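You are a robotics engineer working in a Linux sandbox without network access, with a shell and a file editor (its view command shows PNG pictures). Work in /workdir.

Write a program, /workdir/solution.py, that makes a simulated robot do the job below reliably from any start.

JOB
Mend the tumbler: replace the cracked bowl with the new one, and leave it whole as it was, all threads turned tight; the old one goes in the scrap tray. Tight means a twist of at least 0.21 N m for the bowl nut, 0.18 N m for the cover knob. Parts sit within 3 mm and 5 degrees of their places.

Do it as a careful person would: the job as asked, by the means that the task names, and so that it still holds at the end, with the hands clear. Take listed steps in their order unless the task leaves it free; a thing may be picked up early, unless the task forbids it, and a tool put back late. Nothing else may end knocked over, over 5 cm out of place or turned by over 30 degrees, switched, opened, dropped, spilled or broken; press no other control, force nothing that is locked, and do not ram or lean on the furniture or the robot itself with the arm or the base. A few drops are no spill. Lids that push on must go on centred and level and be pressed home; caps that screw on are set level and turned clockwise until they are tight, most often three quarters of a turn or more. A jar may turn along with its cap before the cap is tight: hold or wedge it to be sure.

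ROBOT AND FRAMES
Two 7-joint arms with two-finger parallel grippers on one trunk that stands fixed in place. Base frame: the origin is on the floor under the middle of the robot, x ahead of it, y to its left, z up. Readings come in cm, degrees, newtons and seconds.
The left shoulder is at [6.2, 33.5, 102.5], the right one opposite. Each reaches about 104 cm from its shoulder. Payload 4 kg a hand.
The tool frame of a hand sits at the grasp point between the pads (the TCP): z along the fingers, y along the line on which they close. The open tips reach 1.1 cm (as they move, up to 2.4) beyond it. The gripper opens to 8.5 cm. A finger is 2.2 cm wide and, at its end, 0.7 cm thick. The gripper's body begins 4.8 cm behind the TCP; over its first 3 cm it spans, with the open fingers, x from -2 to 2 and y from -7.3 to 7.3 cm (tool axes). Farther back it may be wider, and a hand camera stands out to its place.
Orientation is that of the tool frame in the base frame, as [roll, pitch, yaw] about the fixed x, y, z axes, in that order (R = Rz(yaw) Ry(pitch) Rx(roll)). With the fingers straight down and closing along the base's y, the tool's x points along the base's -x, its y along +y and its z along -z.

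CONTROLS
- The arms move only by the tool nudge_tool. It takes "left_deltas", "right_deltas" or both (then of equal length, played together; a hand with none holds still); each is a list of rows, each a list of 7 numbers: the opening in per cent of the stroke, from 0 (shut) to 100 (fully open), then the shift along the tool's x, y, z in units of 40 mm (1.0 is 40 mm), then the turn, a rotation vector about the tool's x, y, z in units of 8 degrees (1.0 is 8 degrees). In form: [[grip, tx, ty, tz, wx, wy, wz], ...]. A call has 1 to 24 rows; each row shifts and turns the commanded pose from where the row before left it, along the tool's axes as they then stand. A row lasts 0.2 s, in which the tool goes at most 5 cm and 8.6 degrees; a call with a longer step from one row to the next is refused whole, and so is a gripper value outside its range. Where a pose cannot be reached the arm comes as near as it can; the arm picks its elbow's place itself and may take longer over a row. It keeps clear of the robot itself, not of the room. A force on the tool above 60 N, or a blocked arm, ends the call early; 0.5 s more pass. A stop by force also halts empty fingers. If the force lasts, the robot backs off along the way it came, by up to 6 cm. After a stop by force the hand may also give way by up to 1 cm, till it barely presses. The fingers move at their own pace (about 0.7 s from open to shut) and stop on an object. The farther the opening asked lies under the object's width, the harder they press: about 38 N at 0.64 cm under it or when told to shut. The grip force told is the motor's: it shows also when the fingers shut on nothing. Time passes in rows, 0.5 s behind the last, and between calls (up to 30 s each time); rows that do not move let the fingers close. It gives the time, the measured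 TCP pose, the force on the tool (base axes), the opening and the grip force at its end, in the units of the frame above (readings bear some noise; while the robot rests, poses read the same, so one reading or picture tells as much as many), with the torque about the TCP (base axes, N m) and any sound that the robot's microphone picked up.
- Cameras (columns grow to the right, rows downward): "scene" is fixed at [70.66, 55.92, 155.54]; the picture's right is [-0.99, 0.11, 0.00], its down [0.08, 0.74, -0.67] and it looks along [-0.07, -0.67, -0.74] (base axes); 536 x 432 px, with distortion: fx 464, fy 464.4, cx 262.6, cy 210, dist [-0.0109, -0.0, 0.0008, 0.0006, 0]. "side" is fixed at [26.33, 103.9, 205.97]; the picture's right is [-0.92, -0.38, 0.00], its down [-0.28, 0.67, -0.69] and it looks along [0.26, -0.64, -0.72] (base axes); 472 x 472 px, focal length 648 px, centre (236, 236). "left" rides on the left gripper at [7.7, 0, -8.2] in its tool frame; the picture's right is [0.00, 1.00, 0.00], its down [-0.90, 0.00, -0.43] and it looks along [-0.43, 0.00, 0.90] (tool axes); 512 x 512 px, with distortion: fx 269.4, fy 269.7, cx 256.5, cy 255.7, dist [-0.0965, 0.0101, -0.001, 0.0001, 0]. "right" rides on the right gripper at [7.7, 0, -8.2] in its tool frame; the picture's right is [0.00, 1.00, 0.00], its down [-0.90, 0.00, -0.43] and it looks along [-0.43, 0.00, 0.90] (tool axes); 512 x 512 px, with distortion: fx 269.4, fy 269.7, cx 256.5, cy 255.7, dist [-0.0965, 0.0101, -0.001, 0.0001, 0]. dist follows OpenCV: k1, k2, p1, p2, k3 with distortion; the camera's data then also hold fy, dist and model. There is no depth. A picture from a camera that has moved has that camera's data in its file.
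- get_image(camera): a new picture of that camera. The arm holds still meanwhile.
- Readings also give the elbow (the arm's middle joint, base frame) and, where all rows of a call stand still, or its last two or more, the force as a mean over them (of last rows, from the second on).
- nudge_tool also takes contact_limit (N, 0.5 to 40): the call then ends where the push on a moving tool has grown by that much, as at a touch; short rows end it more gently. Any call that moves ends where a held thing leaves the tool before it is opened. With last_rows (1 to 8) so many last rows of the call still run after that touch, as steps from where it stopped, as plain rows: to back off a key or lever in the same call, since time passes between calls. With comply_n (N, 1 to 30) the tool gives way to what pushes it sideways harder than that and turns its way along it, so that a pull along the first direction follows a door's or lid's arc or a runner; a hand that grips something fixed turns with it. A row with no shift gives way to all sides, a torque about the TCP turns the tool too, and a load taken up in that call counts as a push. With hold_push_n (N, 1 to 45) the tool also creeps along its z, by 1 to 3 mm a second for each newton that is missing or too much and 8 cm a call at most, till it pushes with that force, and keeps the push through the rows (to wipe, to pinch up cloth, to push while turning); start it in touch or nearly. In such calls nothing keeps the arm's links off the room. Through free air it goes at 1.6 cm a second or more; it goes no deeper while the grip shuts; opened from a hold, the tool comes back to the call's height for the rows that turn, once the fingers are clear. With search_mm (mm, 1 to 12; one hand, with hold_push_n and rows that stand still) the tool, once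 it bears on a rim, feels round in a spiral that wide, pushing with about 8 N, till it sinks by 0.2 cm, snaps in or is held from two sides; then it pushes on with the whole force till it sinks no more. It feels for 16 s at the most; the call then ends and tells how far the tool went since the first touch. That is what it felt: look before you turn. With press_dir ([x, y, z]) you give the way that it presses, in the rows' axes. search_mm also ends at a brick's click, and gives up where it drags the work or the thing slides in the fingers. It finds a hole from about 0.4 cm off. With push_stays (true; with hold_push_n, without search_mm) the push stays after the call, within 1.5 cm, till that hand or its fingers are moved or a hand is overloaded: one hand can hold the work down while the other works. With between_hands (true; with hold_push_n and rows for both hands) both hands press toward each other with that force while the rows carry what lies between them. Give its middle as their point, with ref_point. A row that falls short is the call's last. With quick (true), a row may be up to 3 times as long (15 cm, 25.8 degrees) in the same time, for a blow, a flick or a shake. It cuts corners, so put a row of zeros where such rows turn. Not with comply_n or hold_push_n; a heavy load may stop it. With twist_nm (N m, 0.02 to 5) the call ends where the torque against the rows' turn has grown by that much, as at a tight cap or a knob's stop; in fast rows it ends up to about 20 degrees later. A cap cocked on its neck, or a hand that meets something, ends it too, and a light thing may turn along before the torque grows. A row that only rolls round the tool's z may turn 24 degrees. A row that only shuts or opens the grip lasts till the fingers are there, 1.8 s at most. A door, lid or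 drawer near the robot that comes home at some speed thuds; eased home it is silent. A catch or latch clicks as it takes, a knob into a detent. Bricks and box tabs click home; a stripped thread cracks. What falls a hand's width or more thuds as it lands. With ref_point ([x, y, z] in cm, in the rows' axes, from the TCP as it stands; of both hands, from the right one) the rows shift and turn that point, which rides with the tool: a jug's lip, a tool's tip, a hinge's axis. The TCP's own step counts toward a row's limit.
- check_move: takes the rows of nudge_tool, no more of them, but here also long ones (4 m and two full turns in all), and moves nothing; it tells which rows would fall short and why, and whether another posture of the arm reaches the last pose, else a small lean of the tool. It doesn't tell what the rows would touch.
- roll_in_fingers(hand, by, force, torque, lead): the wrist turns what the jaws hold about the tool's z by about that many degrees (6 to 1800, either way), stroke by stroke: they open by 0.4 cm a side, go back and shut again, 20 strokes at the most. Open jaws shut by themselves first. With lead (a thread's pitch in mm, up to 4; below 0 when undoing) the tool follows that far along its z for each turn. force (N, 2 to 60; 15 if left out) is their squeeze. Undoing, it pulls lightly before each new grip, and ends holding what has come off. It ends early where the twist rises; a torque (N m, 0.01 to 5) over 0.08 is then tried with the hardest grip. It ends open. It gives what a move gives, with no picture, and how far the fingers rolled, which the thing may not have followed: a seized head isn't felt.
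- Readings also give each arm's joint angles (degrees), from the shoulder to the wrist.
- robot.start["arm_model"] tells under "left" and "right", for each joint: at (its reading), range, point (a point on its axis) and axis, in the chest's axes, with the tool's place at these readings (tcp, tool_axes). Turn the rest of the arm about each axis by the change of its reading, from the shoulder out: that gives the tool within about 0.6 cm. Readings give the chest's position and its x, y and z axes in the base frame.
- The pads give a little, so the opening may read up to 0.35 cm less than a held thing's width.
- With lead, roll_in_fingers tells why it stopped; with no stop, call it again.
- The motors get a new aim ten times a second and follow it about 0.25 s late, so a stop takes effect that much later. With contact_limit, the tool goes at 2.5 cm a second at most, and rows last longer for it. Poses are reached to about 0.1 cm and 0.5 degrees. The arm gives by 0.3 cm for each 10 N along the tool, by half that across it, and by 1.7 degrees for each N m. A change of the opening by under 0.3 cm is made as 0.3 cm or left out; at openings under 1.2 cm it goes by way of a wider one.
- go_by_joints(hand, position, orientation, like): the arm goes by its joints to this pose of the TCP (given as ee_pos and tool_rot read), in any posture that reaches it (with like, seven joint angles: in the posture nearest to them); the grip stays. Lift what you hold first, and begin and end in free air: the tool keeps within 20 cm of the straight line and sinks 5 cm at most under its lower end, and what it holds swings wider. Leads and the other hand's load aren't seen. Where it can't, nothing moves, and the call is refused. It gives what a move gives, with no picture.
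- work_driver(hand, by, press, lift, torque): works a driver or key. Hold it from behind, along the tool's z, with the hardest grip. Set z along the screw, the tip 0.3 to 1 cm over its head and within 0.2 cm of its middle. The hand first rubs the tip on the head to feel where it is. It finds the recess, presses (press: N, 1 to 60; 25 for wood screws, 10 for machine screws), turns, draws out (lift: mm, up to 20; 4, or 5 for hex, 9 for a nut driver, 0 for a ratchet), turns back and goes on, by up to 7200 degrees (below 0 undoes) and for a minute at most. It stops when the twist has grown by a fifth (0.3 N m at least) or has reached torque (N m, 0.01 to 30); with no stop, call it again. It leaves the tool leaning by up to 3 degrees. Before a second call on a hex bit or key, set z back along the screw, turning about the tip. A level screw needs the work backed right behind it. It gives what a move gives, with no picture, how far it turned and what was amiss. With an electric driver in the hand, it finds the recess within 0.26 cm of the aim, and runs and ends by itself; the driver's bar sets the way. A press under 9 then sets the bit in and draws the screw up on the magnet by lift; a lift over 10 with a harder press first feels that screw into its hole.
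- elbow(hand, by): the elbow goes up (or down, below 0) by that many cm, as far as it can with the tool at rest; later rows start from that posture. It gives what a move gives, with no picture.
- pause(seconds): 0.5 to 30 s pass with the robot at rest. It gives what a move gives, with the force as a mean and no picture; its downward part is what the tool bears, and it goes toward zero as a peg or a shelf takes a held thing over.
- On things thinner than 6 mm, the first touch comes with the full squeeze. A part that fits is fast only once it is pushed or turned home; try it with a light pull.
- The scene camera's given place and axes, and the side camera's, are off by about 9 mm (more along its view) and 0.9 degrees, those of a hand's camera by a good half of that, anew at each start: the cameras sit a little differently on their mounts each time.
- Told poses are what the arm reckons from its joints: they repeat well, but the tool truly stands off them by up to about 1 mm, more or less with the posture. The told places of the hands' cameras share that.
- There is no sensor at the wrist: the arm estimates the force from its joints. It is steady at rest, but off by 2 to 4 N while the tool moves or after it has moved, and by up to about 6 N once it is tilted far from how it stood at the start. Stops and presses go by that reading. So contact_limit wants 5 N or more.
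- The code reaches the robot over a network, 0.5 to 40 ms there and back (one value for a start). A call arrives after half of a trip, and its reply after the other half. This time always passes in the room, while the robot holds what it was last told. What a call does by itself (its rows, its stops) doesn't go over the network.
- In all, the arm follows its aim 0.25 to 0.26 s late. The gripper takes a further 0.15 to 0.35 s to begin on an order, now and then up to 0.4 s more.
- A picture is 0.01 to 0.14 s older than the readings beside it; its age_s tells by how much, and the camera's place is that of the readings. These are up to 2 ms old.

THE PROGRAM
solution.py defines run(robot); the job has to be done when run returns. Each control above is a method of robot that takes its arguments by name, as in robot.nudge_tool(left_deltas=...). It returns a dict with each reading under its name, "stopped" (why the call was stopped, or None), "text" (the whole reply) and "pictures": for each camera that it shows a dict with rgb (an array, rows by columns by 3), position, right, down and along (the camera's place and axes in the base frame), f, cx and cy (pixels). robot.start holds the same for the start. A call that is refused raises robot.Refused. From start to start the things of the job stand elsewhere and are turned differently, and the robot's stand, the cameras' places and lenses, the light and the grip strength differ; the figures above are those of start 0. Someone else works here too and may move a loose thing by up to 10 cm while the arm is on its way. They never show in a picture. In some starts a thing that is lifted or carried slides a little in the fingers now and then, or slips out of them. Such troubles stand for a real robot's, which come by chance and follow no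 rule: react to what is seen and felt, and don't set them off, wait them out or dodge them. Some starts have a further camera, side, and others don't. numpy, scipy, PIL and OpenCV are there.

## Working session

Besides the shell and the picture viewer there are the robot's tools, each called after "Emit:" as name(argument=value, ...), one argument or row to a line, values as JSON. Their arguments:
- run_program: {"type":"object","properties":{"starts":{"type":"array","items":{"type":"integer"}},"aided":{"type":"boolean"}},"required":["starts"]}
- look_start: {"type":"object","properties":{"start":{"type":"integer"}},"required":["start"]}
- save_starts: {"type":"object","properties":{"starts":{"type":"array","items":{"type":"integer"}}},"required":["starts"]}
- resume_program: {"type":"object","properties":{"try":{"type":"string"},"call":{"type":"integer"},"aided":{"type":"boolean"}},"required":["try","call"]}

Start 0 reads:
time_s: 0.0
left_ee_pos: [45.31, 7.74, 110.53]
left_tool_rot: [180.0, 0.0, 180.0]
left_wrist_force: [0.0, 0.0, 0.0]
left_wrist_torque: [0.0, 0.0, 0.0]
left_width: 8.53
left_grasp_force: 0.1
left_joint angles: [17.6, 23.3, -24.7, 68.4, 9.5, 90.2, 139.6]
left_elbow: [21.79, 28.6, 141.21]
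right_ee_pos: [45.12, -30.3, 109.09]
right_tool_rot: [-180.0, 0.0, 180.0]
right_wrist_force: [0.0, 0.0, 0.0]
right_wrist_torque: [0.0, 0.0, 0.0]
right_width: 8.53
right_grasp_force: 0.0
right_joint angles: [-46.4, 33.7, -87.6, 84.4, 33.7, 93.3, 141.5]
right_elbow: [20.91, -50.3, 137.8]
chest position: [-0.01, 0.01, 102.47]
chest axes: [[1.0, 0.0004, 0.0], [-0.0004, 1.0, 0.0], [0.0, 0.0, 1.0]]
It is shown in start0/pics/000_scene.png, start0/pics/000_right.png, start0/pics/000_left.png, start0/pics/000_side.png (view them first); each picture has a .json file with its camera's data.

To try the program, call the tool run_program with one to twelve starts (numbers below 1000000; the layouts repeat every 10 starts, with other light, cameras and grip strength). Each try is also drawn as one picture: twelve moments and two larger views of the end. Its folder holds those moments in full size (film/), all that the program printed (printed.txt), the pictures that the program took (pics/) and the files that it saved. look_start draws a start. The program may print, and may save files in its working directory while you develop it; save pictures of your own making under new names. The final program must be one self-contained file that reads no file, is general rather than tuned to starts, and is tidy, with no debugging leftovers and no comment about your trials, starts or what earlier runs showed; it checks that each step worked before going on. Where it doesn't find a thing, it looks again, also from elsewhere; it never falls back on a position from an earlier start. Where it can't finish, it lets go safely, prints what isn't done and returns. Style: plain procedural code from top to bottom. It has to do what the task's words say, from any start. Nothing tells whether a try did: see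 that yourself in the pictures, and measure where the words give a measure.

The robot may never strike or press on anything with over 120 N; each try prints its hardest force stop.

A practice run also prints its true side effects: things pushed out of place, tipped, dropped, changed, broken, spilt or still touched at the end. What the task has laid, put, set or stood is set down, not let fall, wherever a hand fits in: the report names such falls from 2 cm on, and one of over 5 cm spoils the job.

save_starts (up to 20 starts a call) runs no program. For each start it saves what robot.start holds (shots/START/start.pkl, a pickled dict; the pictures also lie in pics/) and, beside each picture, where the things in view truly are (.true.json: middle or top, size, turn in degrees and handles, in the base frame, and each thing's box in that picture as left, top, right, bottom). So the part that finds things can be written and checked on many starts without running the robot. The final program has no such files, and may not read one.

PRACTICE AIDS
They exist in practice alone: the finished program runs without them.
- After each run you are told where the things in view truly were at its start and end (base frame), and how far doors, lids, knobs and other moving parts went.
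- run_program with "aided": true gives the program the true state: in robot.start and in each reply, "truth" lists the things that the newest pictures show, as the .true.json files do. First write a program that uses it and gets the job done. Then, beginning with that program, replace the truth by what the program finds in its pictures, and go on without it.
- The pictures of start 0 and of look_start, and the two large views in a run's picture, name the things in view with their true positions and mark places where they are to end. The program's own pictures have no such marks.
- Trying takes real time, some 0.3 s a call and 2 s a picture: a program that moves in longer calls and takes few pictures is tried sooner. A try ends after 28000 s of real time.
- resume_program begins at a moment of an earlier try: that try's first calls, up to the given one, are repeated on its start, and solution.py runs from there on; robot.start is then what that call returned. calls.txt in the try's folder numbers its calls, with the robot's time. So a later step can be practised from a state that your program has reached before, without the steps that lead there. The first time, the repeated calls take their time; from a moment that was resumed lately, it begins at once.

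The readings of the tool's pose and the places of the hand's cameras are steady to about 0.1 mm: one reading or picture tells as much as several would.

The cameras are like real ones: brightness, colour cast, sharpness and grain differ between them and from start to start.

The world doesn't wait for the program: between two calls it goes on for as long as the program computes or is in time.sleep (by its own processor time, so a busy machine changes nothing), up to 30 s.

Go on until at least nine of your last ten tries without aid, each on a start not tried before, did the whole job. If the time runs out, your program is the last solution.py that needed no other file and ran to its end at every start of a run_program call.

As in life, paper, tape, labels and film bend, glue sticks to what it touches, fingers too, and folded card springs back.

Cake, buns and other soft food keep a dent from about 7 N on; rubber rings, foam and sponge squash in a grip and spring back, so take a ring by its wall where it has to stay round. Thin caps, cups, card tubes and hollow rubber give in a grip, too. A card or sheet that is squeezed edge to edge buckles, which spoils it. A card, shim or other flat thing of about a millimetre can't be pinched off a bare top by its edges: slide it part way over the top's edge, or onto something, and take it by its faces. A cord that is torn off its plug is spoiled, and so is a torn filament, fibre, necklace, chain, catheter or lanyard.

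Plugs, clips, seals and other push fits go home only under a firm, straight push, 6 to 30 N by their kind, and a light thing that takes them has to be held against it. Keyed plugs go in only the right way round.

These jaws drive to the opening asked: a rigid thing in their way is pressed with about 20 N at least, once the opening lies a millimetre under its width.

```bash
cd /workdir; ls -laR . | head -50; cat start0/pics/*.json
```

```text
.:
total 16
drwxr-xr-x  4 agent agent 4096 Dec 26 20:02 .
drwxr-xr-x 22 root  root  4096 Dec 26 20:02 ..
drwxr-xr-x  2 agent agent 4096 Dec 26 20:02 pics
drwxr-xr-x  3 agent agent 4096 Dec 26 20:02 start0

./pics:
total 8
drwxr-xr-x 2 agent agent 4096 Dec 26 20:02 .
drwxr-xr-x 4 agent agent 4096 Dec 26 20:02 ..

./start0:
total 12
drwxr-xr-x 3 agent agent 4096 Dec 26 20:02 .
drwxr-xr-x 4 agent agent 4096 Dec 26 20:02 ..
drwxr-xr-x 2 agent agent 4096 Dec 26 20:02 pics

./start0/pics:
total 1324
drwxr-xr-x 2 agent agent   4096 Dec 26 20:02 .
drwxr-xr-x 3 agent agent   4096 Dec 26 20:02 ..
-rw-r--r-- 1 agent agent    267 Jan  1  1970 000_left.json
-rw-r--r-- 1 agent agent 360026 Jan  1  1970 000_left.png
-rw-r--r-- 1 agent agent    270 Jan  1  1970 000_right.json
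-rw-r--r-- 1 agent agent 283329 Jan  1  1970 000_right.png
-rw-r--r-- 1 agent agent    272 Jan  1  1970 000_scene.json
-rw-r--r-- 1 agent agent 321595 Jan  1  1970 000_scene.png
-rw-r--r-- 1 agent agent    197 Jan  1  1970 000_side.json
-rw-r--r-- 1 agent agent 358350 Jan  1  1970 000_side.png
{"position": [37.52, 7.71, 118.72], "right": [-0.0004, 1.0, 0.0], "down": [0.9036, 0.0005, 0.4283], "along": [0.4283, 0.0002, -0.9036], "f": 269.4, "cx": 256.5, "cy": 255.7, "fy": 269.7, "dist": [-0.0965, 0.0101, -0.001, 0.0001, 0], "model": "radial", "age_s": 0.016}{"position": [37.42, -30.37, 117.33], "right": [-0.0005, 1.0, 0.0006], "down": [0.9033, 0.0002, 0.429], "along": [0.429, 0.0009, -0.9033], "f": 269.4, "cx": 256.5, "cy": 255.7, "fy": 269.7, "dist": [-0.0965, 0.0101, -0.001, 0.0001, 0], "model": "radial", "age_s": 0.047}{"position": [70.66, 55.92, 155.54], "right": [-0.9945, 0.1052, 0.0], "down": [0.0781, 0.7387, -0.6695], "along": [-0.0704, -0.6658, -0.7428], "f": 464.0, "cx": 262.6, "cy": 210.0, "fy": 464.4, "dist": [-0.0109, -0.0, 0.0008, 0.0006, 0], "model": "radial", "age_s": 0.042}{"position": [26.33, 103.9, 205.97], "right": [-0.9243, -0.3816, 0.0], "down": [-0.2764, 0.6695, -0.6895], "along": [0.2631, -0.6373, -0.7243], "f": 648.4, "cx": 236.0, "cy": 236.0, "age_s": 0.046}
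```

View /workdir/start0/pics/000_scene.png

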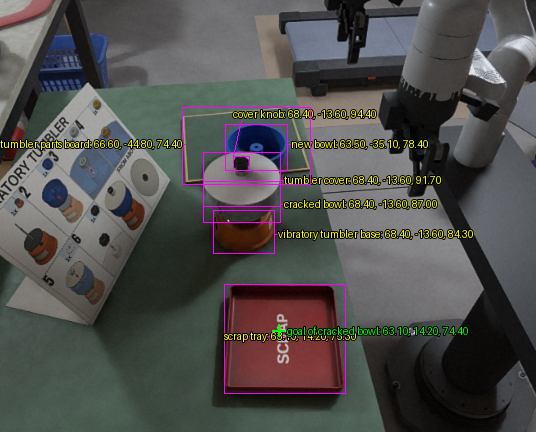

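View /workdir/start0/pics/000_right.png

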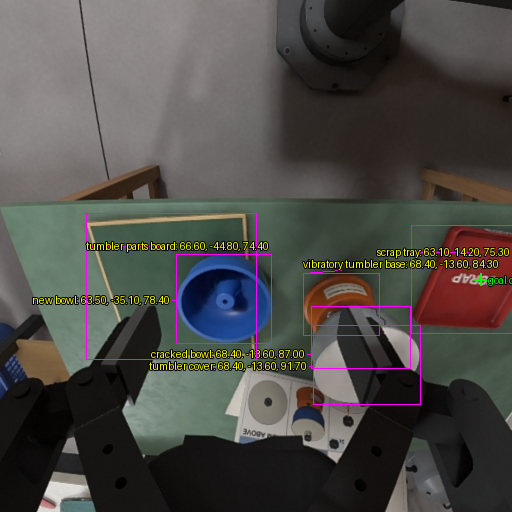

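View /workdir/start0/pics/000_left.png

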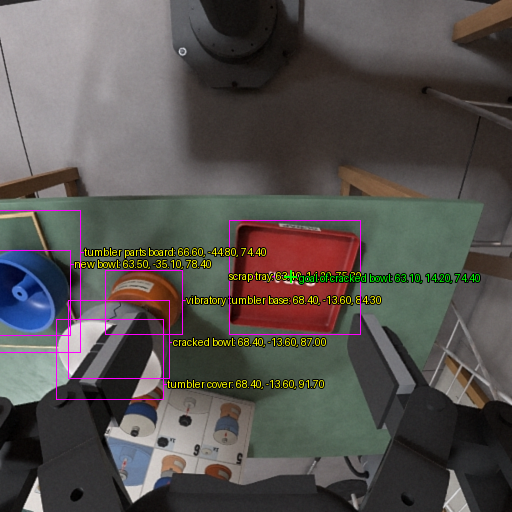

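View /workdir/start0/pics/000_side.png

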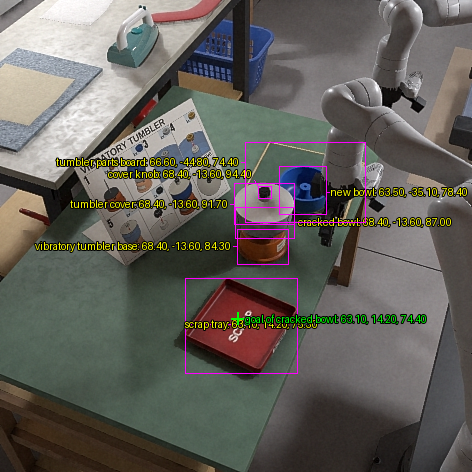

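Emit:
save_starts(
  starts=[0,1,2,3,4,5,6,7,8,9,10,11,12,13,14,15,16,17,18,19],
)

```text
shots/0: start.pkl, pics/000_scene.true.json, pics/000_right.true.json, pics/000_left.true.json, pics/000_side.true.json
shots/1: start.pkl, pics/000_scene.true.json, pics/000_right.true.json, pics/000_left.true.json, pics/000_side.true.json
shots/2: start.pkl, pics/000_scene.true.json, pics/000_right.true.json, pics/000_left.true.json, pics/000_side.true.json
shots/3: start.pkl, pics/000_scene.true.json, pics/000_right.true.json, pics/000_left.true.json, pics/000_side.true.json
shots/4: start.pkl, pics/000_scene.true.json, pics/000_right.true.json, pics/000_left.true.json, pics/000_side.true.json
shots/5: start.pkl, pics/000_scene.true.json, pics/000_right.true.json, pics/000_left.true.json, pics/000_side.true.json
shots/6: start.pkl, pics/000_scene.true.json, pics/000_right.true.json, pics/000_left.true.json, pics/000_side.true.json
shots/7: start.pkl, pics/000_scene.true.json, pics/000_right.true.json, pics/000_left.true.json, pics/000_side.true.json
shots/8: start.pkl, pics/000_scene.true.json, pics/000_right.true.json, pics/000_left.true.json, pics/000_side.true.json
shots/9: start.pkl, pics/000_scene.true.json, pics/000_right.true.json, pics/000_left.true.json, pics/000_side.true.json
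shots/10: start.pkl, pics/000_scene.true.json, pics/000_right.true.json, pics/000_left.true.json, pics/000_side.true.json
shots/11: start.pkl, pics/000_scene.true.json, pics/000_right.true.json, pics/000_left.true.json, pics/000_side.true.json
shots/12: start.pkl, pics/000_scene.true.json, pics/000_right.true.json, pics/000_left.true.json, pics/000_side.true.json
shots/13: start.pkl, pics/000_scene.true.json, pics/000_right.true.json, pics/000_left.true.json, pics/000_side.true.json
shots/14: start.pkl, pics/000_scene.true.json, pics/000_right.true.json, pics/000_left.true.json, pics/000_side.true.json
shots/15: start.pkl, pics/000_scene.true.json, pics/000_right.true.json, pics/000_left.true.json, pics/000_side.true.json
shots/16: start.pkl, pics/000_scene.true.json, pics/000_right.true.json, pics/000_left.true.json, pics/000_side.true.json
shots/17: start.pkl, pics/000_scene.true.json, pics/000_right.true.json, pics/000_left.true.json, pics/000_side.true.json
shots/18: start.pkl, pics/000_scene.true.json, pics/000_right.true.json, pics/000_left.true.json, pics/000_side.true.json
shots/19: start.pkl, pics/000_scene.true.json, pics/000_right.true.json, pics/000_left.true.json, pics/000_side.true.json
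```

```bash
cd /workdir; ls -R shots | head -40; nproc; free -g; python3 -c "import cv2, scipy, numpy; print(cv2.__version__, scipy.__version__, numpy.__version__)"; python3 --version
```

```text
shots:
0
1
10
11
12
13
14
15
16
17
18
19
2
3
4
5
6
7
8
9

shots/0:
pics
start.pkl

shots/0/pics:
000_left.json
000_left.png
000_left.true.json
000_right.json
000_right.png
000_right.true.json
000_scene.json
000_scene.png
000_scene.true.json
000_side.json
000_side.png
000_side.true.json

2
               total        used        free      shared  buff/cache   available
Mem:               3           0           3           0           0           3
Swap:              0           0           0
4.12.0 1.16.1 2.3.5
Python 3.13.15
```

```bash
cd /workdir; cat shots/0/pics/000_scene.true.json; echo; python3 -c "
import pickle
s=pickle.load(open('shots/0/start.pkl','rb'))
for k,v in s.items():
    if k=='pictures':
        for c,p in v.items(): print(c,{a:(b if a!='rgb' else b.shape) for a,b in p.items()})
    else: print(k,repr(v))
"
```

```text
{"time_s": 0.0, "things": [{"name": "vibratory tumbler base", "centre": [68.4, -13.6, 84.3], "size": [14.0, 14.0, 20.6], "yaw": -85.0, "tilt": 0, "foot_top_z": [74.0, 94.6], "box": [213, 210, 274, 253]}, {"name": "new bowl", "centre": [63.5, -35.1, 78.4], "size": [15.3, 15.3, 7.0], "yaw": -175.0, "tilt": 0, "foot_top_z": [74.9, 81.9], "box": [225, 124, 287, 170]}, {"name": "tumbler cover", "centre": [68.4, -13.6, 91.7], "size": [15.6, 15.6, 3.6], "yaw": -85.0, "tilt": 0, "foot_top_z": [89.9, 93.5], "box": [203, 152, 280, 206]}, {"name": "cover knob", "centre": [68.4, -13.6, 94.4], "size": [3.0, 3.0, 1.8], "yaw": -85.0, "tilt": 0, "foot_top_z": [93.5, 95.2], "box": [233, 156, 249, 170]}, {"name": "cracked bowl", "centre": [68.4, -13.6, 87.0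], "size": [15.3, 15.3, 7.0], "yaw": -85.0, "tilt": 0, "foot_top_z": [83.5, 90.5], "box": [203, 181, 280, 222]}, {"name": "scrap tray", "top": [63.1, 14.2, 74.4], "size": [20.0, 20.0], "yaw": -96.0}, {"name": "scrap tray", "centre": [63.1, 14.2, 75.3], "size": [21.0, 21.0, 2.6], "yaw": -96.0, "tilt": 0, "foot_top_z": [74.0, 76.6], "box": [224, 284, 345, 393]}, {"name": "tumbler parts board", "centre": [66.6, -44.8, 74.4], "size": [28.0, 32.0, 0.9], "yaw": -87.0, "tilt": 0, "foot_top_z": [74.0, 74.9], "box": [182, 107, 310, 184]}]}
stopped None
text 'time_s: 0.0\nleft_ee_pos: [45.31, 7.74, 110.53]\nleft_tool_rot: [180.0, 0.0, 180.0]\nleft_wrist_force: [0.0, 0.0, 0.0]\nleft_wrist_torque: [0.0, 0.0, 0.0]\nleft_width: 8.53\nleft_grasp_force: 0.1\nleft_joint angles: [17.6, 23.3, -24.7, 68.4, 9.5, 90.2, 139.6]\nleft_elbow: [21.79, 28.6, 141.21]\nright_ee_pos: [45.12, -30.3, 109.09]\nright_tool_rot: [-180.0, 0.0, 180.0]\nright_wrist_force: [0.0, 0.0, 0.0]\nright_wrist_torque: [0.0, 0.0, 0.0]\nright_width: 8.53\nright_grasp_force: 0.0\nright_joint angles: [-46.4, 33.7, -87.6, 84.4, 33.7, 93.3, 141.5]\nright_elbow: [20.91, -50.3, 137.8]\nchest position: [-0.01, 0.01, 102.47]\nchest axes: [[1.0, 0.0004, 0.0], [-0.0004, 1.0, 0.0], [0.0, 0.0, 1.0]]'
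time_s 0.0
left_ee_pos [45.31, 7.74, 110.53]
left_tool_rot [180.0, 0.0, 180.0]
left_wrist_force [0.0, 0.0, 0.0]
left_wrist_torque [0.0, 0.0, 0.0]
left_width 8.53
left_grasp_force 0.1
left_joint angles [17.6, 23.3, -24.7, 68.4, 9.5, 90.2, 139.6]
left_elbow [21.79, 28.6, 141.21]
right_ee_pos [45.12, -30.3, 109.09]
right_tool_rot [-180.0, 0.0, 180.0]
right_wrist_force [0.0, 0.0, 0.0]
right_wrist_torque [0.0, 0.0, 0.0]
right_width 8.53
right_grasp_force 0.0
right_joint angles [-46.4, 33.7, -87.6, 84.4, 33.7, 93.3, 141.5]
right_elbow [20.91, -50.3, 137.8]
chest position [-0.01, 0.01, 102.47]
chest axes [[1.0, 0.0004, 0.0], [-0.0004, 1.0, 0.0], [0.0, 0.0, 1.0]]
scene {'position': array([ 70.66,  55.92, 155.54]), 'right': array([-0.9945,  0.1052,  0.    ]), 'down': array([ 0.0781,  0.7387, -0.6695]), 'along': array([-0.0704, -0.6658, -0.7428]), 'f': 464.0, 'cx': 262.6, 'cy': 210.0, 'fy': 464.4, 'dist': array([-0.0109, -0.    ,  0.0008,  0.0006,  0.    ]), 'model': 'radial', 'age_s': 0.042, 'rgb': (432, 536, 3)}
right {'position': array([ 37.42, -30.37, 117.33]), 'right': array([-5.e-04,  1.e+00,  6.e-04]), 'down': array([9.033e-01, 2.000e-04, 4.290e-01]), 'along': array([ 4.290e-01,  9.000e-04, -9.033e-01]), 'f': 269.4, 'cx': 256.5, 'cy': 255.7, 'fy': 269.7, 'dist': array([-0.0965,  0.0101, -0.001 ,  0.0001,  0.    ]), 'model': 'radial', 'age_s': 0.047, 'rgb': (512, 512, 3)}
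left {'position': array([ 37.52,   7.71, 118.72]), 'right': array([-4.e-04,  1.e+00,  0.e+00]), 'down': array([9.036e-01, 5.000e-04, 4.283e-01]), 'along': array([ 4.283e-01,  2.000e-04, -9.036e-01]), 'f': 269.4, 'cx': 256.5, 'cy': 255.7, 'fy': 269.7, 'dist': array([-0.0965,  0.0101, -0.001 ,  0.0001,  0.    ]), 'model': 'radial', 'age_s': 0.016, 'rgb': (512, 512, 3)}
side {'position': array([ 26.33, 103.9 , 205.97]), 'right': array([-0.9243, -0.3816,  0.    ]), 'down': array([-0.2764,  0.6695, -0.6895]), 'along': array([ 0.2631, -0.6373, -0.7243]), 'f': 648.4, 'cx': 236.0, 'cy': 236.0, 'age_s': 0.046, 'rgb': (472, 472, 3)}
arm_model {'left': {'at': [17.55, 23.29, -24.71, 68.39, 9.49, 90.25, 139.58], 'range': [[-175.0, 175.0], [-126.0, 126.0], [-175.0, 175.0], [2.0, 145.0], [-175.0, 175.0], [-117.0, 117.0], [-175.0, 175.0]], 'point': [[6.0, 33.0, -12.84], [6.16, 33.51, 0.0], [14.28, 31.61, 19.32], [21.81, 28.63, 38.75], [37.26, 14.63, 38.95], [45.32, 7.75, 39.0], [45.3, 7.73, 22.25]], 'axis': [[0.0, 0.0, -1.0], [0.3016, 0.9534, 0.0], [0.3769, -0.1192, 0.9185], [0.6401, 0.7503, -0.1653], [0.7612, -0.6485, 0.0044], [0.6485, 0.7612, -0.0004], [-0.0002, -0.0003, -1.0]], 'slides': [False, False, False, False, False, False, False], 'tcp': [45.3, 7.73, 8.05], 'tool_axes': [[-1.0, 0.0002, 0.0002], [0.0002, 1.0, -0.0003], [-0.0002, -0.0003, -1.0]]}, 'right': {'at': [-46.41, 33.7, -87.64, 84.4, 33.74, 93.31, 141.49], 'range': [[-175.0, 175.0], [-126.0, 126.0], [-175.0, 175.0], [2.0, 145.0], [-175.0, 175.0], [-117.0, 117.0], [-175.0, 175.0]], 'point': [[6.0, -33.0, -12.84], [5.61, -33.37, 0.0], [13.2, -42.26, 17.5], [20.9, -50.32, 35.36], [36.83, -36.96, 36.93], [45.09, -30.36, 37.55], [45.09, -30.34, 20.81]], 'axis': [[0.0, 0.0, 1.0], [0.7243, 0.6895, 0.0], [-0.3825, 0.4019, -0.832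], [-0.5434, 0.6304, 0.5543], [-0.781, -0.6218, -0.0585], [-0.6228, 0.7824, -0.0001], [-0.0006, -0.0003, 1.0]], 'slides': [False, False, False, False, False, False, False], 'tcp': [45.1, -30.33, 6.6], 'tool_axes': [[-1.0, -0.0002, -0.0006], [-0.0002, 1.0, 0.0004], [0.0006, 0.0003, -1.0]]}}
```

```bash
cd /workdir; python3 -c "
import json,glob,pickle
for i in range(20):
    d={}
    for f in glob.glob(f'shots/{i}/pics/*.true.json'):
        t=json.load(open(f))
        for x in (t if isinstance(t,list) else t.get('things',t)):
            d[x['name']]=x
    s=pickle.load(open(f'shots/{i}/start.pkl','rb'))
    print(i, list(s['pictures']), s['left_ee_pos'], s['right_ee_pos'])
    for n,x in d.items(): print('   ',{k:v for k,v in x.items() if k!='box'})
" | head -120
```

```text
0 ['scene', 'right', 'left', 'side'] [45.31, 7.74, 110.53] [45.12, -30.3, 109.09]
    {'name': 'vibratory tumbler base', 'centre': [68.4, -13.6, 84.3], 'size': [14.0, 14.0, 20.6], 'yaw': -85.0, 'tilt': 0, 'foot_top_z': [74.0, 94.6]}
    {'name': 'new bowl', 'centre': [63.5, -35.1, 78.4], 'size': [15.3, 15.3, 7.0], 'yaw': -175.0, 'tilt': 0, 'foot_top_z': [74.9, 81.9]}
    {'name': 'tumbler cover', 'centre': [68.4, -13.6, 91.7], 'size': [15.6, 15.6, 3.6], 'yaw': -85.0, 'tilt': 0, 'foot_top_z': [89.9, 93.5]}
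    {'name': 'cover knob', 'centre': [68.4, -13.6, 94.4], 'size': [3.0, 3.0, 1.8], 'yaw': -85.0, 'tilt': 0, 'foot_top_z': [93.5, 95.2]}
    {'name': 'cracked bowl', 'centre': [68.4, -13.6, 87.0], 'size': [15.3, 15.3, 7.0], 'yaw': -85.0, 'tilt': 0, 'foot_top_z': [83.5, 90.5]}
    {'name': 'scrap tray', 'centre': [63.1, 14.2, 75.3], 'size': [21.0, 21.0, 2.6], 'yaw': -96.0, 'tilt': 0, 'foot_top_z': [74.0, 76.6]}
    {'name': 'tumbler parts board', 'centre': [66.6, -44.8, 74.4], 'size': [28.0, 32.0, 0.9], 'yaw': -87.0, 'tilt': 0, 'foot_top_z': [74.0, 74.9]}
1 ['scene', 'right', 'left', 'side'] [35.96, 11.24, 116.99] [39.29, -23.91, 115.75]
    {'name': 'vibratory tumbler base', 'centre': [70.2, -12.2, 84.3], 'size': [14.0, 14.0, 20.6], 'yaw': -34.0, 'tilt': 0, 'foot_top_z': [74.0, 94.6]}
    {'name': 'new bowl', 'centre': [58.8, -52.4, 78.4], 'size': [15.3, 15.3, 7.0], 'yaw': 60.0, 'tilt': 0, 'foot_top_z': [74.9, 81.9]}
    {'name': 'tumbler cover', 'centre': [70.2, -12.2, 91.7], 'size': [15.6, 15.6, 3.6], 'yaw': -34.0, 'tilt': 0, 'foot_top_z': [89.9, 93.5]}
    {'name': 'cover knob', 'centre': [70.2, -12.2, 94.4], 'size': [3.0, 3.0, 1.8], 'yaw': -34.0, 'tilt': 0, 'foot_top_z': [93.5, 95.2]}
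    {'name': 'cracked bowl', 'centre': [70.2, -12.2, 87.0], 'size': [15.3, 15.3, 7.0], 'yaw': -34.0, 'tilt': 0, 'foot_top_z': [83.5, 90.5]}
    {'name': 'scrap tray', 'top': [70.6, 15.6, 74.4], 'size': [20.0, 20.0], 'yaw': -86.0}
2 ['scene', 'right', 'left', 'side'] [36.15, 10.26, 117.14] [38.91, -24.54, 115.43]
    {'name': 'vibratory tumbler base', 'centre': [66.4, -14.6, 84.3], 'size': [14.0, 14.0, 20.6], 'yaw': -105.0, 'tilt': 0, 'foot_top_z': [74.0, 94.6]}
    {'name': 'new bowl', 'centre': [73.7, -40.1, 78.4], 'size': [15.3, 15.3, 7.0], 'yaw': 81.0, 'tilt': 0, 'foot_top_z': [74.9, 81.9]}
    {'name': 'tumbler cover', 'centre': [66.4, -14.6, 91.7], 'size': [15.6, 15.6, 3.6], 'yaw': -105.0, 'tilt': 0, 'foot_top_z': [89.9, 93.5]}
    {'name': 'cover knob', 'centre': [66.4, -14.6, 94.4], 'size': [3.0, 3.0, 1.8], 'yaw': -105.0, 'tilt': 0, 'foot_top_z': [93.5, 95.2]}
    {'name': 'cracked bowl', 'centre': [66.4, -14.6, 87.0], 'size': [15.3, 15.3, 7.0], 'yaw': -105.0, 'tilt': 0, 'foot_top_z': [83.5, 90.5]}
    {'name': 'scrap tray', 'top': [71.1, 11.3, 74.4], 'size': [20.0, 20.0], 'yaw': -77.0}
3 ['scene', 'right', 'left', 'side'] [43.7, 14.08, 113.06] [39.32, -23.93, 114.91]
    {'name': 'vibratory tumbler base', 'centre': [69.8, -11.2, 84.3], 'size': [14.0, 14.0, 20.6], 'yaw': -93.0, 'tilt': 0, 'foot_top_z': [74.0, 94.6]}
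    {'name': 'new bowl', 'centre': [59.2, -40.2, 78.4], 'size': [15.3, 15.3, 7.0], 'yaw': 66.0, 'tilt': 0, 'foot_top_z': [74.9, 81.9]}
    {'name': 'tumbler cover', 'centre': [69.8, -11.2, 91.7], 'size': [15.6, 15.6, 3.6], 'yaw': -93.0, 'tilt': 0, 'foot_top_z': [89.9, 93.5]}
    {'name': 'cover knob', 'centre': [69.8, -11.2, 94.4], 'size': [3.0, 3.0, 1.8], 'yaw': -93.0, 'tilt': 0, 'foot_top_z': [93.5, 95.2]}
    {'name': 'cracked bowl', 'centre': [69.8, -11.2, 87.0], 'size': [15.3, 15.3, 7.0], 'yaw': -93.0, 'tilt': 0, 'foot_top_z': [83.5, 90.5]}
    {'name': 'scrap tray', 'centre': [64.3, 13.8, 75.3], 'size': [21.0, 21.0, 2.6], 'yaw': -86.0, 'tilt': 0, 'foot_top_z': [74.0, 76.6]}
4 ['scene', 'right', 'left', 'side'] [33.89, 16.3, 117.13] [41.68, -19.39, 108.78]
    {'name': 'vibratory tumbler base', 'centre': [62.0, -6.5, 84.3], 'size': [14.0, 14.0, 20.6], 'yaw': -57.0, 'tilt': 0, 'foot_top_z': [74.0, 94.6]}
    {'name': 'new bowl', 'centre': [58.9, -31.7, 78.4], 'size': [15.3, 15.3, 7.0], 'yaw': -91.0, 'tilt': 0, 'foot_top_z': [74.9, 81.9]}
    {'name': 'tumbler cover', 'centre': [62.0, -6.5, 91.7], 'size': [15.6, 15.6, 3.6], 'yaw': -57.0, 'tilt': 0, 'foot_top_z': [89.9, 93.5]}
    {'name': 'cover knob', 'centre': [62.0, -6.5, 94.4], 'size': [3.0, 3.0, 1.8], 'yaw': -57.0, 'tilt': 0, 'foot_top_z': [93.5, 95.2]}
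    {'name': 'cracked bowl', 'centre': [62.0, -6.5, 87.0], 'size': [15.3, 15.3, 7.0], 'yaw': -57.0, 'tilt': 0, 'foot_top_z': [83.5, 90.5]}
    {'name': 'scrap tray', 'top': [63.6, 16.8, 74.4], 'size': [20.0, 20.0], 'yaw': -98.0}
5 ['scene', 'right', 'left', 'side'] [43.94, 13.53, 109.06] [42.68, -33.68, 107.37]
    {'name': 'vibratory tumbler base', 'centre': [68.0, -18.4, 84.3], 'size': [14.0, 14.0, 20.6], 'yaw': -88.0, 'tilt': 0, 'foot_top_z': [74.0, 94.6]}
    {'name': 'new bowl', 'centre': [65.5, -57.7, 78.4], 'size': [15.3, 15.3, 7.0], 'yaw': 103.0, 'tilt': 0, 'foot_top_z': [74.9, 81.9]}
    {'name': 'tumbler cover', 'centre': [68.0, -18.4, 91.7], 'size': [15.6, 15.6, 3.6], 'yaw': -88.0, 'tilt': 0, 'foot_top_z': [89.9, 93.5]}
    {'name': 'cover knob', 'centre': [68.0, -18.4, 94.4], 'size': [3.0, 3.0, 1.8], 'yaw': -88.0, 'tilt': 0, 'foot_top_z': [93.5, 95.2]}
    {'name': 'cracked bowl', 'centre': [68.0, -18.4, 87.0], 'size': [15.3, 15.3, 7.0], 'yaw': -88.0, 'tilt': 0, 'foot_top_z': [83.5, 90.5]}
    {'name': 'scrap tray', 'top': [75.5, 11.7, 74.4], 'size': [20.0, 20.0], 'yaw': -86.0}
6 ['scene', 'right', 'left', 'side'] [36.45, 9.05, 114.83] [40.47, -21.77, 110.31]
    {'name': 'vibratory tumbler base', 'centre': [68.3, -15.9, 84.3], 'size': [14.0, 14.0, 20.6], 'yaw': -68.0, 'tilt': 0, 'foot_top_z': [74.0, 94.6]}
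    {'name': 'new bowl', 'centre': [63.3, -49.6, 78.4], 'size': [15.3, 15.3, 7.0], 'yaw': 43.0, 'tilt': 0, 'foot_top_z': [74.9, 81.9]}
    {'name': 'tumbler cover', 'centre': [68.3, -15.9, 91.7], 'size': [15.6, 15.6, 3.6], 'yaw': -68.0, 'tilt': 0, 'foot_top_z': [89.9, 93.5]}
    {'name': 'cover knob', 'centre': [68.3, -15.9, 94.4], 'size': [3.0, 3.0, 1.8], 'yaw': -68.0, 'tilt': 0, 'foot_top_z': [93.5, 95.2]}
    {'name': 'cracked bowl', 'centre': [68.3, -15.9, 87.0], 'size': [15.3, 15.3, 7.0], 'yaw': -68.0, 'tilt': 0, 'foot_top_z': [83.5, 90.5]}
    {'name': 'scrap tray', 'top': [72.9, 10.2, 74.4], 'size': [20.0, 20.0], 'yaw': -115.0}
7 ['scene', 'right', 'left', 'side'] [43.16, 15.82, 108.9] [41.4, -19.99, 109.95]
    {'name': 'vibratory tumbler base', 'centre': [61.5, -4.3, 84.3], 'size': [14.0, 14.0, 20.6], 'yaw': -107.0, 'tilt': 0, 'foot_top_z': [74.0, 94.6]}
    {'name': 'new bowl', 'centre': [63.0, -42.3, 78.4], 'size': [15.3, 15.3, 7.0], 'yaw': -53.0, 'tilt': 0, 'foot_top_z': [74.9, 81.9]}
    {'name': 'tumbler cover', 'centre': [61.5, -4.3, 91.7], 'size': [15.6, 15.6, 3.6], 'yaw': -107.0, 'tilt': 0, 'foot_top_z': [89.9, 93.5]}
    {'name': 'cover knob', 'centre': [61.5, -4.3, 94.4], 'size': [3.0, 3.0, 1.8], 'yaw': -107.0, 'tilt': 0, 'foot_top_z': [93.5, 95.2]}
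    {'name': 'cracked bowl', 'centre': [61.5, -4.3, 87.0], 'size': [15.3, 15.3, 7.0], 'yaw': -107.0, 'tilt': 0, 'foot_top_z': [83.5, 90.5]}
    {'name': 'scrap tray', 'centre': [63.5, 20.8, 75.3], 'size': [21.0, 21.0, 2.6], 'yaw': -73.0, 'tilt': 0, 'foot_top_z': [74.0, 76.6]}
8 ['scene', 'right', 'left', 'side'] [44.04, 13.1, 110.4] [40.98, -20.86, 109.71]
    {'name': 'vibratory tumbler base', 'centre': [69.5, -13.2, 84.3], 'size': [14.0, 14.0, 20.6], 'yaw': -88.0, 'tilt': 0, 'foot_top_z': [74.0, 94.6]}
    {'name': 'new bowl', 'centre': [74.2, -36.9, 78.4], 'size': [15.3, 15.3, 7.0], 'yaw': 132.0, 'tilt': 0, 'foot_top_z': [74.9, 81.9]}
    {'name': 'tumbler cover', 'centre': [69.5, -13.2, 91.7], 'size': [15.6, 15.6, 3.6], 'yaw': -88.0, 'tilt': 0, 'foot_top_z': [89.9, 93.5]}
    {'name': 'cover knob', 'centre': [69.5, -13.2, 94.4], 'size': [3.0, 3.0, 1.8], 'yaw': -88.0, 'tilt': 0, 'foot_top_z': [93.5, 95.2]}
    {'name': 'cracked bowl', 'centre': [69.5, -13.2, 87.0], 'size': [15.3, 15.3, 7.0], 'yaw': -88.0, 'tilt': 0, 'foot_top_z': [83.5, 90.5]}
    {'name': 'scrap tray', 'top': [71.5, 10.7, 74.4], 'size': [20.0, 20.0], 'yaw': -83.0}
9 ['scene', 'right', 'left', 'side'] [44.16, 12.62, 110.55] [38.33, -25.43, 112.87]
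    {'name': 'vibratory tumbler base', 'centre': [67.9, -15.7, 84.3], 'size': [14.0, 14.0, 20.6], 'yaw': -123.0, 'tilt': 0, 'foot_top_z': [74.0, 94.6]}
    {'name': 'new bowl', 'centre': [65.0, -52.0, 78.4], 'size': [15.3, 15.3, 7.0], 'yaw': -141.0, 'tilt': 0, 'foot_top_z': [74.9, 81.9]}
    {'name': 'tumbler cover', 'centre': [67.9, -15.7, 91.7], 'size': [15.6, 15.6, 3.6], 'yaw': -123.0, 'tilt': 0, 'foot_top_z': [89.9, 93.5]}
    {'name': 'cover knob', 'centre': [67.9, -15.7, 94.4], 'size': [3.0, 3.0, 1.8], 'yaw': -123.0, 'tilt': 0, 'foot_top_z': [93.5, 95.2]}
    {'name': 'cracked bowl', 'centre': [67.9, -15.7, 87.0], 'size': [15.3, 15.3, 7.0], 'yaw': -123.0, 'tilt': 0, 'foot_top_z': [83.5, 90.5]}
    {'name': 'scrap tray', 'top': [75.4, 8.4, 74.4], 'size': [20.0, 20.0], 'yaw': -94.0}
10 ['scene', 'right', 'left', 'side'] [36.63, 8.49, 117.79] [41.38, -20.05, 113.59]
    {'name': 'vibratory tumbler base', 'centre': [68.4, -13.7, 84.3], 'size': [14.0, 14.0, 20.6], 'yaw': -85.0, 'tilt': 0, 'foot_top_z': [74.0, 94.6]}
    {'name': 'new bowl', 'centre': [63.5, -35.2, 78.4], 'size': [15.3, 15.3, 7.0], 'yaw': -175.0, 'tilt': 0, 'foot_top_z': [74.9, 81.9]}
    {'name': 'tumbler cover', 'centre': [68.4, -13.7, 91.7], 'size': [15.6, 15.6, 3.6], 'yaw': -85.0, 'tilt': 0, 'foot_top_z': [89.9, 93.5]}
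    {'name': 'cover knob', 'centre': [68.4, -13.7, 94.4], 'size': [3.0, 3.0, 1.8], 'yaw': -85.0, 'tilt': 0, 'foot_top_z': [93.5, 95.2]}
    {'name': 'cracked bowl', 'centre': [68.4, -13.7, 87.0], 'size': [15.3, 15.3, 7.0], 'yaw': -85.0, 'tilt': 0, 'foot_top_z': [83.5, 90.5]}
    {'name': 'scrap tray', 'top': [63.1, 14.1, 74.4], 'size': [20.0, 20.0], 'yaw': -96.0}
11 ['scene', 'right', 'left', 'side'] [44.6, 10.99, 111.94] [40.45, -21.93, 109.08]
    {'name': 'vibratory tumbler base', 'centre': [70.2, -12.1, 84.3], 'size': [14.0, 14.0, 20.6], 'yaw': -34.0, 'tilt': 0, 'foot_top_z': [74.0, 94.6]}
    {'name': 'new bowl', 'centre': [58.8, -52.4, 78.4], 'size': [15.3, 15.3, 7.0], 'yaw': 60.0, 'tilt': 0, 'foot_top_z': [74.9, 81.9]}
    {'name': 'tumbler cover', 'centre': [70.2, -12.1, 91.7], 'size': [15.6, 15.6, 3.6], 'yaw': -34.0, 'tilt': 0, 'foot_top_z': [89.9, 93.5]}
    {'name': 'cover knob', 'centre': [70.2, -12.1, 94.4], 'size': [3.0, 3.0, 1.8], 'yaw': -34.0, 'tilt': 0, 'foot_top_z': [93.5, 95.2]}
    {'name': 'cracked bowl', 'centre': [70.2, -12.1, 87.0], 'size': [15.3, 15.3, 7.0], 'yaw': -34.0, 'tilt': 0, 'foot_top_z': [83.5, 90.5]}
    {'name': 'scrap tray', 'top': [70.6, 15.6, 74.4], 'size': [20.0, 20.0], 'yaw': -86.0}
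12 ['scene', 'right', 'left', 'side'] [44.53, 11.7, 112.84] [46.93, -27.41, 107.32]
    {'name': 'vibratory tumbler base', 'centre': [66.4, -14.6, 84.3], 'size': [14.0, 14.0, 20.6], 'yaw': -105.0, 'tilt': 0, 'foot_top_z': [74.0, 94.6]}
    {'name': 'new bowl', 'centre': [73.7, -40.1, 78.4], 'size': [15.3, 15.3, 7.0], 'yaw': 81.0, 'tilt': 0, 'foot_top_z': [74.9, 81.9]}
    {'name': 'tumbler cover', 'centre': [66.4, -14.6, 91.7], 'size': [15.6, 15.6, 3.6], 'yaw': -105.0, 'tilt': 0, 'foot_top_z': [89.9, 93.5]}
    {'name': 'cover knob', 'centre': [66.4, -14.6, 94.4], 'size': [3.0, 3.0, 1.8], 'yaw': -105.0, 'tilt': 0, 'foot_top_z': [93.5, 95.2]}
    {'name': 'cracked bowl', 'centre': [66.4, -14.6, 87.0], 'size': [15.3, 15.3, 7.0], 'yaw': -105.0, 'tilt': 0, 'foot_top_z': [83.5, 90.5]}
    {'name': 'scrap tray', 'top': [71.1, 11.3, 74.4], 'size': [20.0, 20.0], 'yaw': -77.0}
    {'name': 'tumbler parts board', 'centre': [72.9, -42.8, 74.4], 'size': [28.0, 32.0, 0.9], 'yaw': -81.0, 'tilt': 0, 'foot_top_z': [74.0, 74.9]}
13 ['scene', 'right', 'left', 'side'] [44.71, 10.39, 111.69] [46.59, -27.99, 109.7]
    {'name': 'vibratory tumbler base', 'centre': [69.8, -11.2, 84.3], 'size': [14.0, 14.0, 20.6], 'yaw': -93.0, 'tilt': 0, 'foot_top_z': [74.0, 94.6]}
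    {'name': 'new bowl', 'centre': [59.2, -40.1, 78.4], 'size': [15.3, 15.3, 7.0], 'yaw': 66.0, 'tilt': 0, 'foot_top_z': [74.9, 81.9]}
    {'name': 'tumbler cover', 'centre': [69.8, -11.2, 91.7], 'size': [15.6, 15.6, 3.6], 'yaw': -93.0, 'tilt': 0, 'foot_top_z': [89.9, 93.5]}
    {'name': 'cover knob', 'centre': [69.8, -11.2, 94.4], 'size': [3.0, 3.0, 1.8], 'yaw': -93.0, 'tilt': 0, 'foot_top_z': [93.5, 95.2]}
    {'name': 'cracked bowl', 'centre': [69.8, -11.2, 87.0], 'size': [15.3, 15.3, 7.0], 'yaw': -93.0, 'tilt': 0, 'foot_top_z': [83.5, 90.5]}
    {'name': 'scrap tray', 'centre': [64.3, 13.9, 75.3], 'size': [21.0, 21.0, 2.6], 'yaw': -86.0, 'tilt': 0, 'foot_top_z': [74.0, 76.6]}
    {'name': 'tumbler parts board', 'centre': [67.9, -38.3, 74.4], 'size': [28.0, 32.0, 0.9], 'yaw': -85.0, 'tilt': 0, 'foot_top_z': [74.0, 74.9]}
14 ['scene', 'right', 'left', 'side'] [43.5, 14.81, 109.32] [40.98, -20.89, 112.39]
    {'name': 'vibratory tumbler base', 'centre': [62.0, -6.6, 84.3], 'size': [14.0, 14.0, 20.6], 'yaw': -57.0, 'tilt': 0, 'foot_top_z': [74.0, 94.6]}
    {'name': 'new bowl', 'centre': [58.9, -31.7, 78.4], 'size': [15.3, 15.3, 7.0], 'yaw': -91.0, 'tilt': 0, 'foot_top_z': [74.9, 81.9]}
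    {'name': 'tumbler cover', 'centre': [62.0, -6.6, 91.7], 'size': [15.6, 15.6, 3.6], 'yaw': -57.0, 'tilt': 0, 'foot_top_z': [89.9, 93.5]}
    {'name': 'cover knob', 'centre': [62.0, -6.6, 94.4], 'size': [3.0, 3.0, 1.8], 'yaw': -57.0, 'tilt': 0, 'foot_top_z': [93.5, 95.2]}
    {'name': 'cracked bowl', 'centre': [62.0, -6.6, 87.0], 'size': [15.3, 15.3, 7.0], 'yaw': -57.0, 'tilt': 0, 'foot_top_z': [83.5, 90.5]}
    {'name': 'scrap tray', 'centre': [63.6, 16.8, 75.3], 'size': [21.0, 21.0, 2.6], 'yaw': -98.0, 'tilt': 0, 'foot_top_z': [74.0, 76.6]}
15 ['scene', 'right', 'left', 'side'] [35.98, 11.07, 117.77] [45.48, -29.86, 110.68]
    {'name': 'vibratory tumbler base', 'centre': [68.0, -18.4, 84.3], 'size': [14.0, 14.0, 20.6], 'yaw': -88.0, 'tilt': 0, 'foot_top_z': [74.0, 94.6]}
    {'name': 'new bowl', 'centre': [65.5, -57.7, 78.4], 'size': [15.3, 15.3, 7.0], 'yaw': 103.0, 'tilt': 0, 'foot_top_z': [74.9, 81.9]}
    {'name': 'tumbler cover', 'centre': [68.0, -18.4, 91.7], 'size': [15.6, 15.6, 3.6], 'yaw': -88.0, 'tilt': 0, 'foot_top_z': [89.9, 93.5]}
    {'name': 'cover knob', 'centre': [68.0, -18.4, 94.4], 'size': [3.0, 3.0, 1.8], 'yaw': -88.0, 'tilt': 0, 'foot_top_z': [93.5, 95.2]}
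    {'name': 'cracked bowl', 'centre': [68.0, -18.4, 87.0], 'size': [15.3, 15.3, 7.0], 'yaw': -88.0, 'tilt': 0, 'foot_top_z': [83.5, 90.5]}
    {'name': 'scrap tray', 'top': [75.5, 11.7, 74.4], 'size': [20.0, 20.0], 'yaw': -86.0}
16 ['scene', 'right', 'left', 'side'] [44.89, 9.77, 109.57] [39.15, -24.18, 114.89]
    {'name': 'vibratory tumbler base', 'centre': [68.3, -15.9, 84.3], 'size': [14.0, 14.0, 20.6], 'yaw': -68.0, 'tilt': 0, 'foot_top_z': [74.0, 94.6]}
    {'name': 'new bowl', 'centre': [63.3, -49.5, 78.4], 'size': [15.3, 15.3, 7.0], 'yaw': 43.0, 'tilt': 0, 'foot_top_z': [74.9, 81.9]}
    {'name': 'tumbler cover', 'centre': [68.3, -15.9, 91.7], 'size': [15.6, 15.6, 3.6], 'yaw': -68.0, 'tilt': 0, 'foot_top_z': [89.9, 93.5]}
    {'name': 'cover knob', 'centre': [68.3, -15.9, 94.4], 'size': [3.0, 3.0, 1.8], 'yaw': -68.0, 'tilt': 0, 'foot_top_z': [93.5, 95.2]}Exception ignored on flushing sys.stdout:
BrokenPipeError: [Errno 32] Broken pipe
```

```bash
cd /workdir; mkdir -p v; python3 -c "
import cv2,numpy as np
for cam in ['scene','right','left','side']:
    ims=[cv2.resize(cv2.imread(f'shots/{i}/pics/000_{cam}.png'),(400,400 if cam!='scene' else 322),interpolation=cv2.INTER_AREA) for i in range(20)]
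    cv2.imwrite(f'v/m_{cam}.png',np.vstack([np.hstack(ims[r*5:r*5+5]) for r in range(4)]))
"; python3 -c "
import pickle
for i in range(20):
    s=pickle.load(open(f'/workdir/shots/{i}/start.pkl','rb'))
    p=s['pictures']
    print(i,p['scene']['position'],p['scene']['along'],p['scene']['rgb'].shape,p['scene']['f'],p['right']['rgb'].shape,p['right']['f'],p['right']['dist'],s['chest position'],s['right_tool_rot'])
"
```

```text
0 [ 70.66  55.92 155.54] [-0.0704 -0.6658 -0.7428] (432, 536, 3) 464.0 (512, 512, 3) 269.4 [-0.0965  0.0101 -0.001   0.0001  0.    ] [-0.01, 0.01, 102.47] [-180.0, 0.0, 180.0]
1 [ 29.9   56.26 141.64] [ 0.381  -0.6969 -0.6076] (432, 536, 3) 437.5 (512, 512, 3) 269.4 [-0.0965  0.0101 -0.001   0.0001  0.    ] [0.01, -0.0, 102.46] [179.9, 0.1, -180.0]
2 [ 46.02 -79.54 148.53] [ 0.2433  0.7104 -0.6604] (432, 536, 3) 537.0 (512, 512, 3) 269.4 [-0.0965  0.0101 -0.001   0.0001  0.    ] [-0.01, -0.01, 102.47] [180.0, 0.1, -179.9]
3 [ 42.5  -74.   156.87] [ 0.2696  0.6037 -0.7502] (432, 536, 3) 481.4 (512, 512, 3) 269.4 [-0.0965  0.0101 -0.001   0.0001  0.    ] [-0.01, -0.02, 102.46] [179.9, 0.1, 179.9]
4 [ 35.63 -63.7  153.57] [ 0.2831  0.6103 -0.7399] (432, 536, 3) 503.0 (512, 512, 3) 269.4 [-0.0965  0.0101 -0.001   0.0001  0.    ] [-0.0, -0.01, 102.48] [179.9, 0.0, -179.9]
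5 [ 54.92  55.21 147.43] [ 0.1354 -0.7193 -0.6814] (432, 536, 3) 423.9 (512, 512, 3) 269.4 [-0.0965  0.0101 -0.001   0.0001  0.    ] [-0.0, 0.0, 102.46] [-180.0, 0.0, -179.9]
6 [ 57.12 -94.87 146.54] [ 0.1406  0.7564 -0.6388] (432, 536, 3) 457.5 (512, 512, 3) 269.4 [-0.0965  0.0101 -0.001   0.0001  0.    ] [0.0, 0.0, 102.48] [-180.0, 0.0, -179.9]
7 [  3.85 -97.47 170.76] [ 0.4557  0.6341 -0.6247] (432, 536, 3) 580.3 (512, 512, 3) 269.4 [-0.0965  0.0101 -0.001   0.0001  0.    ] [-0.0, 0.01, 102.49] [180.0, 0.0, -179.9]
8 [ 48.73 -72.58 155.05] [ 0.2621  0.634  -0.7276] (432, 536, 3) 563.2 (512, 512, 3) 269.4 [-0.0965  0.0101 -0.001   0.0001  0.    ] [0.0, -0.0, 102.47] [180.0, 0.0, -180.0]
9 [   3.25 -119.48  213.63] [ 0.388   0.5506 -0.7392] (432, 536, 3) 580.3 (512, 512, 3) 269.4 [-0.0965  0.0101 -0.001   0.0001  0.    ] [0.01, 0.0, 102.48] [179.9, 0.0, -180.0]
10 [ 43.7   61.81 141.82] [ 0.2748 -0.7314 -0.6241] (432, 536, 3) 414.6 (512, 512, 3) 269.4 [-0.0965  0.0101 -0.001   0.0001  0.    ] [-0.0, -0.01, 102.48] [-180.0, 0.1, 180.0]
11 [ 45.72  35.29 170.95] [ 0.2253 -0.4151 -0.8815] (432, 536, 3) 479.4 (512, 512, 3) 269.4 [-0.0965  0.0101 -0.001   0.0001  0.    ] [0.01, -0.01, 102.48] [180.0, 0.1, 180.0]
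12 [ 46.77  53.92 148.29] [ 0.287  -0.6557 -0.6984] (432, 536, 3) 432.2 (512, 512, 3) 269.4 [-0.0965  0.0101 -0.001   0.0001  0.    ] [0.02, -0.0, 102.5] [179.9, 0.0, -180.0]
13 [ 21.68  50.05 141.2 ] [ 0.4502 -0.6493 -0.613 ] (432, 536, 3) 429.4 (512, 512, 3) 269.4 [-0.0965  0.0101 -0.001   0.0001  0.    ] [0.01, 0.01, 102.49] [-180.0, 0.0, 180.0]
14 [  44.69 -102.12  166.72] [ 0.1416  0.7599 -0.6344] (432, 536, 3) 580.3 (512, 512, 3) 269.4 [-0.0965  0.0101 -0.001   0.0001  0.    ] [-0.01, 0.01, 102.49] [179.9, 0.1, 180.0]
15 [ 42.1  -92.18 153.97] [ 0.2602  0.6699 -0.6954] (432, 536, 3) 474.3 (512, 512, 3) 269.4 [-0.0965  0.0101 -0.001   0.0001  0.    ] [0.01, 0.01, 102.48] [179.9, 0.1, -180.0]
16 [ 65.98 -95.29 147.24] [ 0.0203  0.758  -0.6519] (432, 536, 3) 446.0 (512, 512, 3) 269.4 [-0.0965  0.0101 -0.001   0.0001  0.    ] [0.02, 0.01, 102.46] [179.9, 0.1, 180.0]
17 [  7.62  87.68 160.5 ] [ 0.4105 -0.6932 -0.5924] (432, 536, 3) 580.3 (512, 512, 3) 269.4 [-0.0965  0.0101 -0.001   0.0001  0.    ] [0.0, 0.01, 102.48] [-180.0, 0.0, -180.0]
18 [ 53.1  -82.45 144.96] [ 0.228   0.7529 -0.6174] (432, 536, 3) 530.3 (512, 512, 3) 269.4 [-0.0965  0.0101 -0.001   0.0001  0.    ] [-0.0, -0.01, 102.49] [179.8, -0.1, 180.0]
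19 [ 25.65 -86.69 144.29] [ 0.4604  0.6537 -0.6006] (432, 536, 3) 477.1 (512, 512, 3) 269.4 [-0.0965  0.0101 -0.001   0.0001  0.    ] [0.0, 0.0, 102.48] [-180.0, 0.1, 180.0]
```

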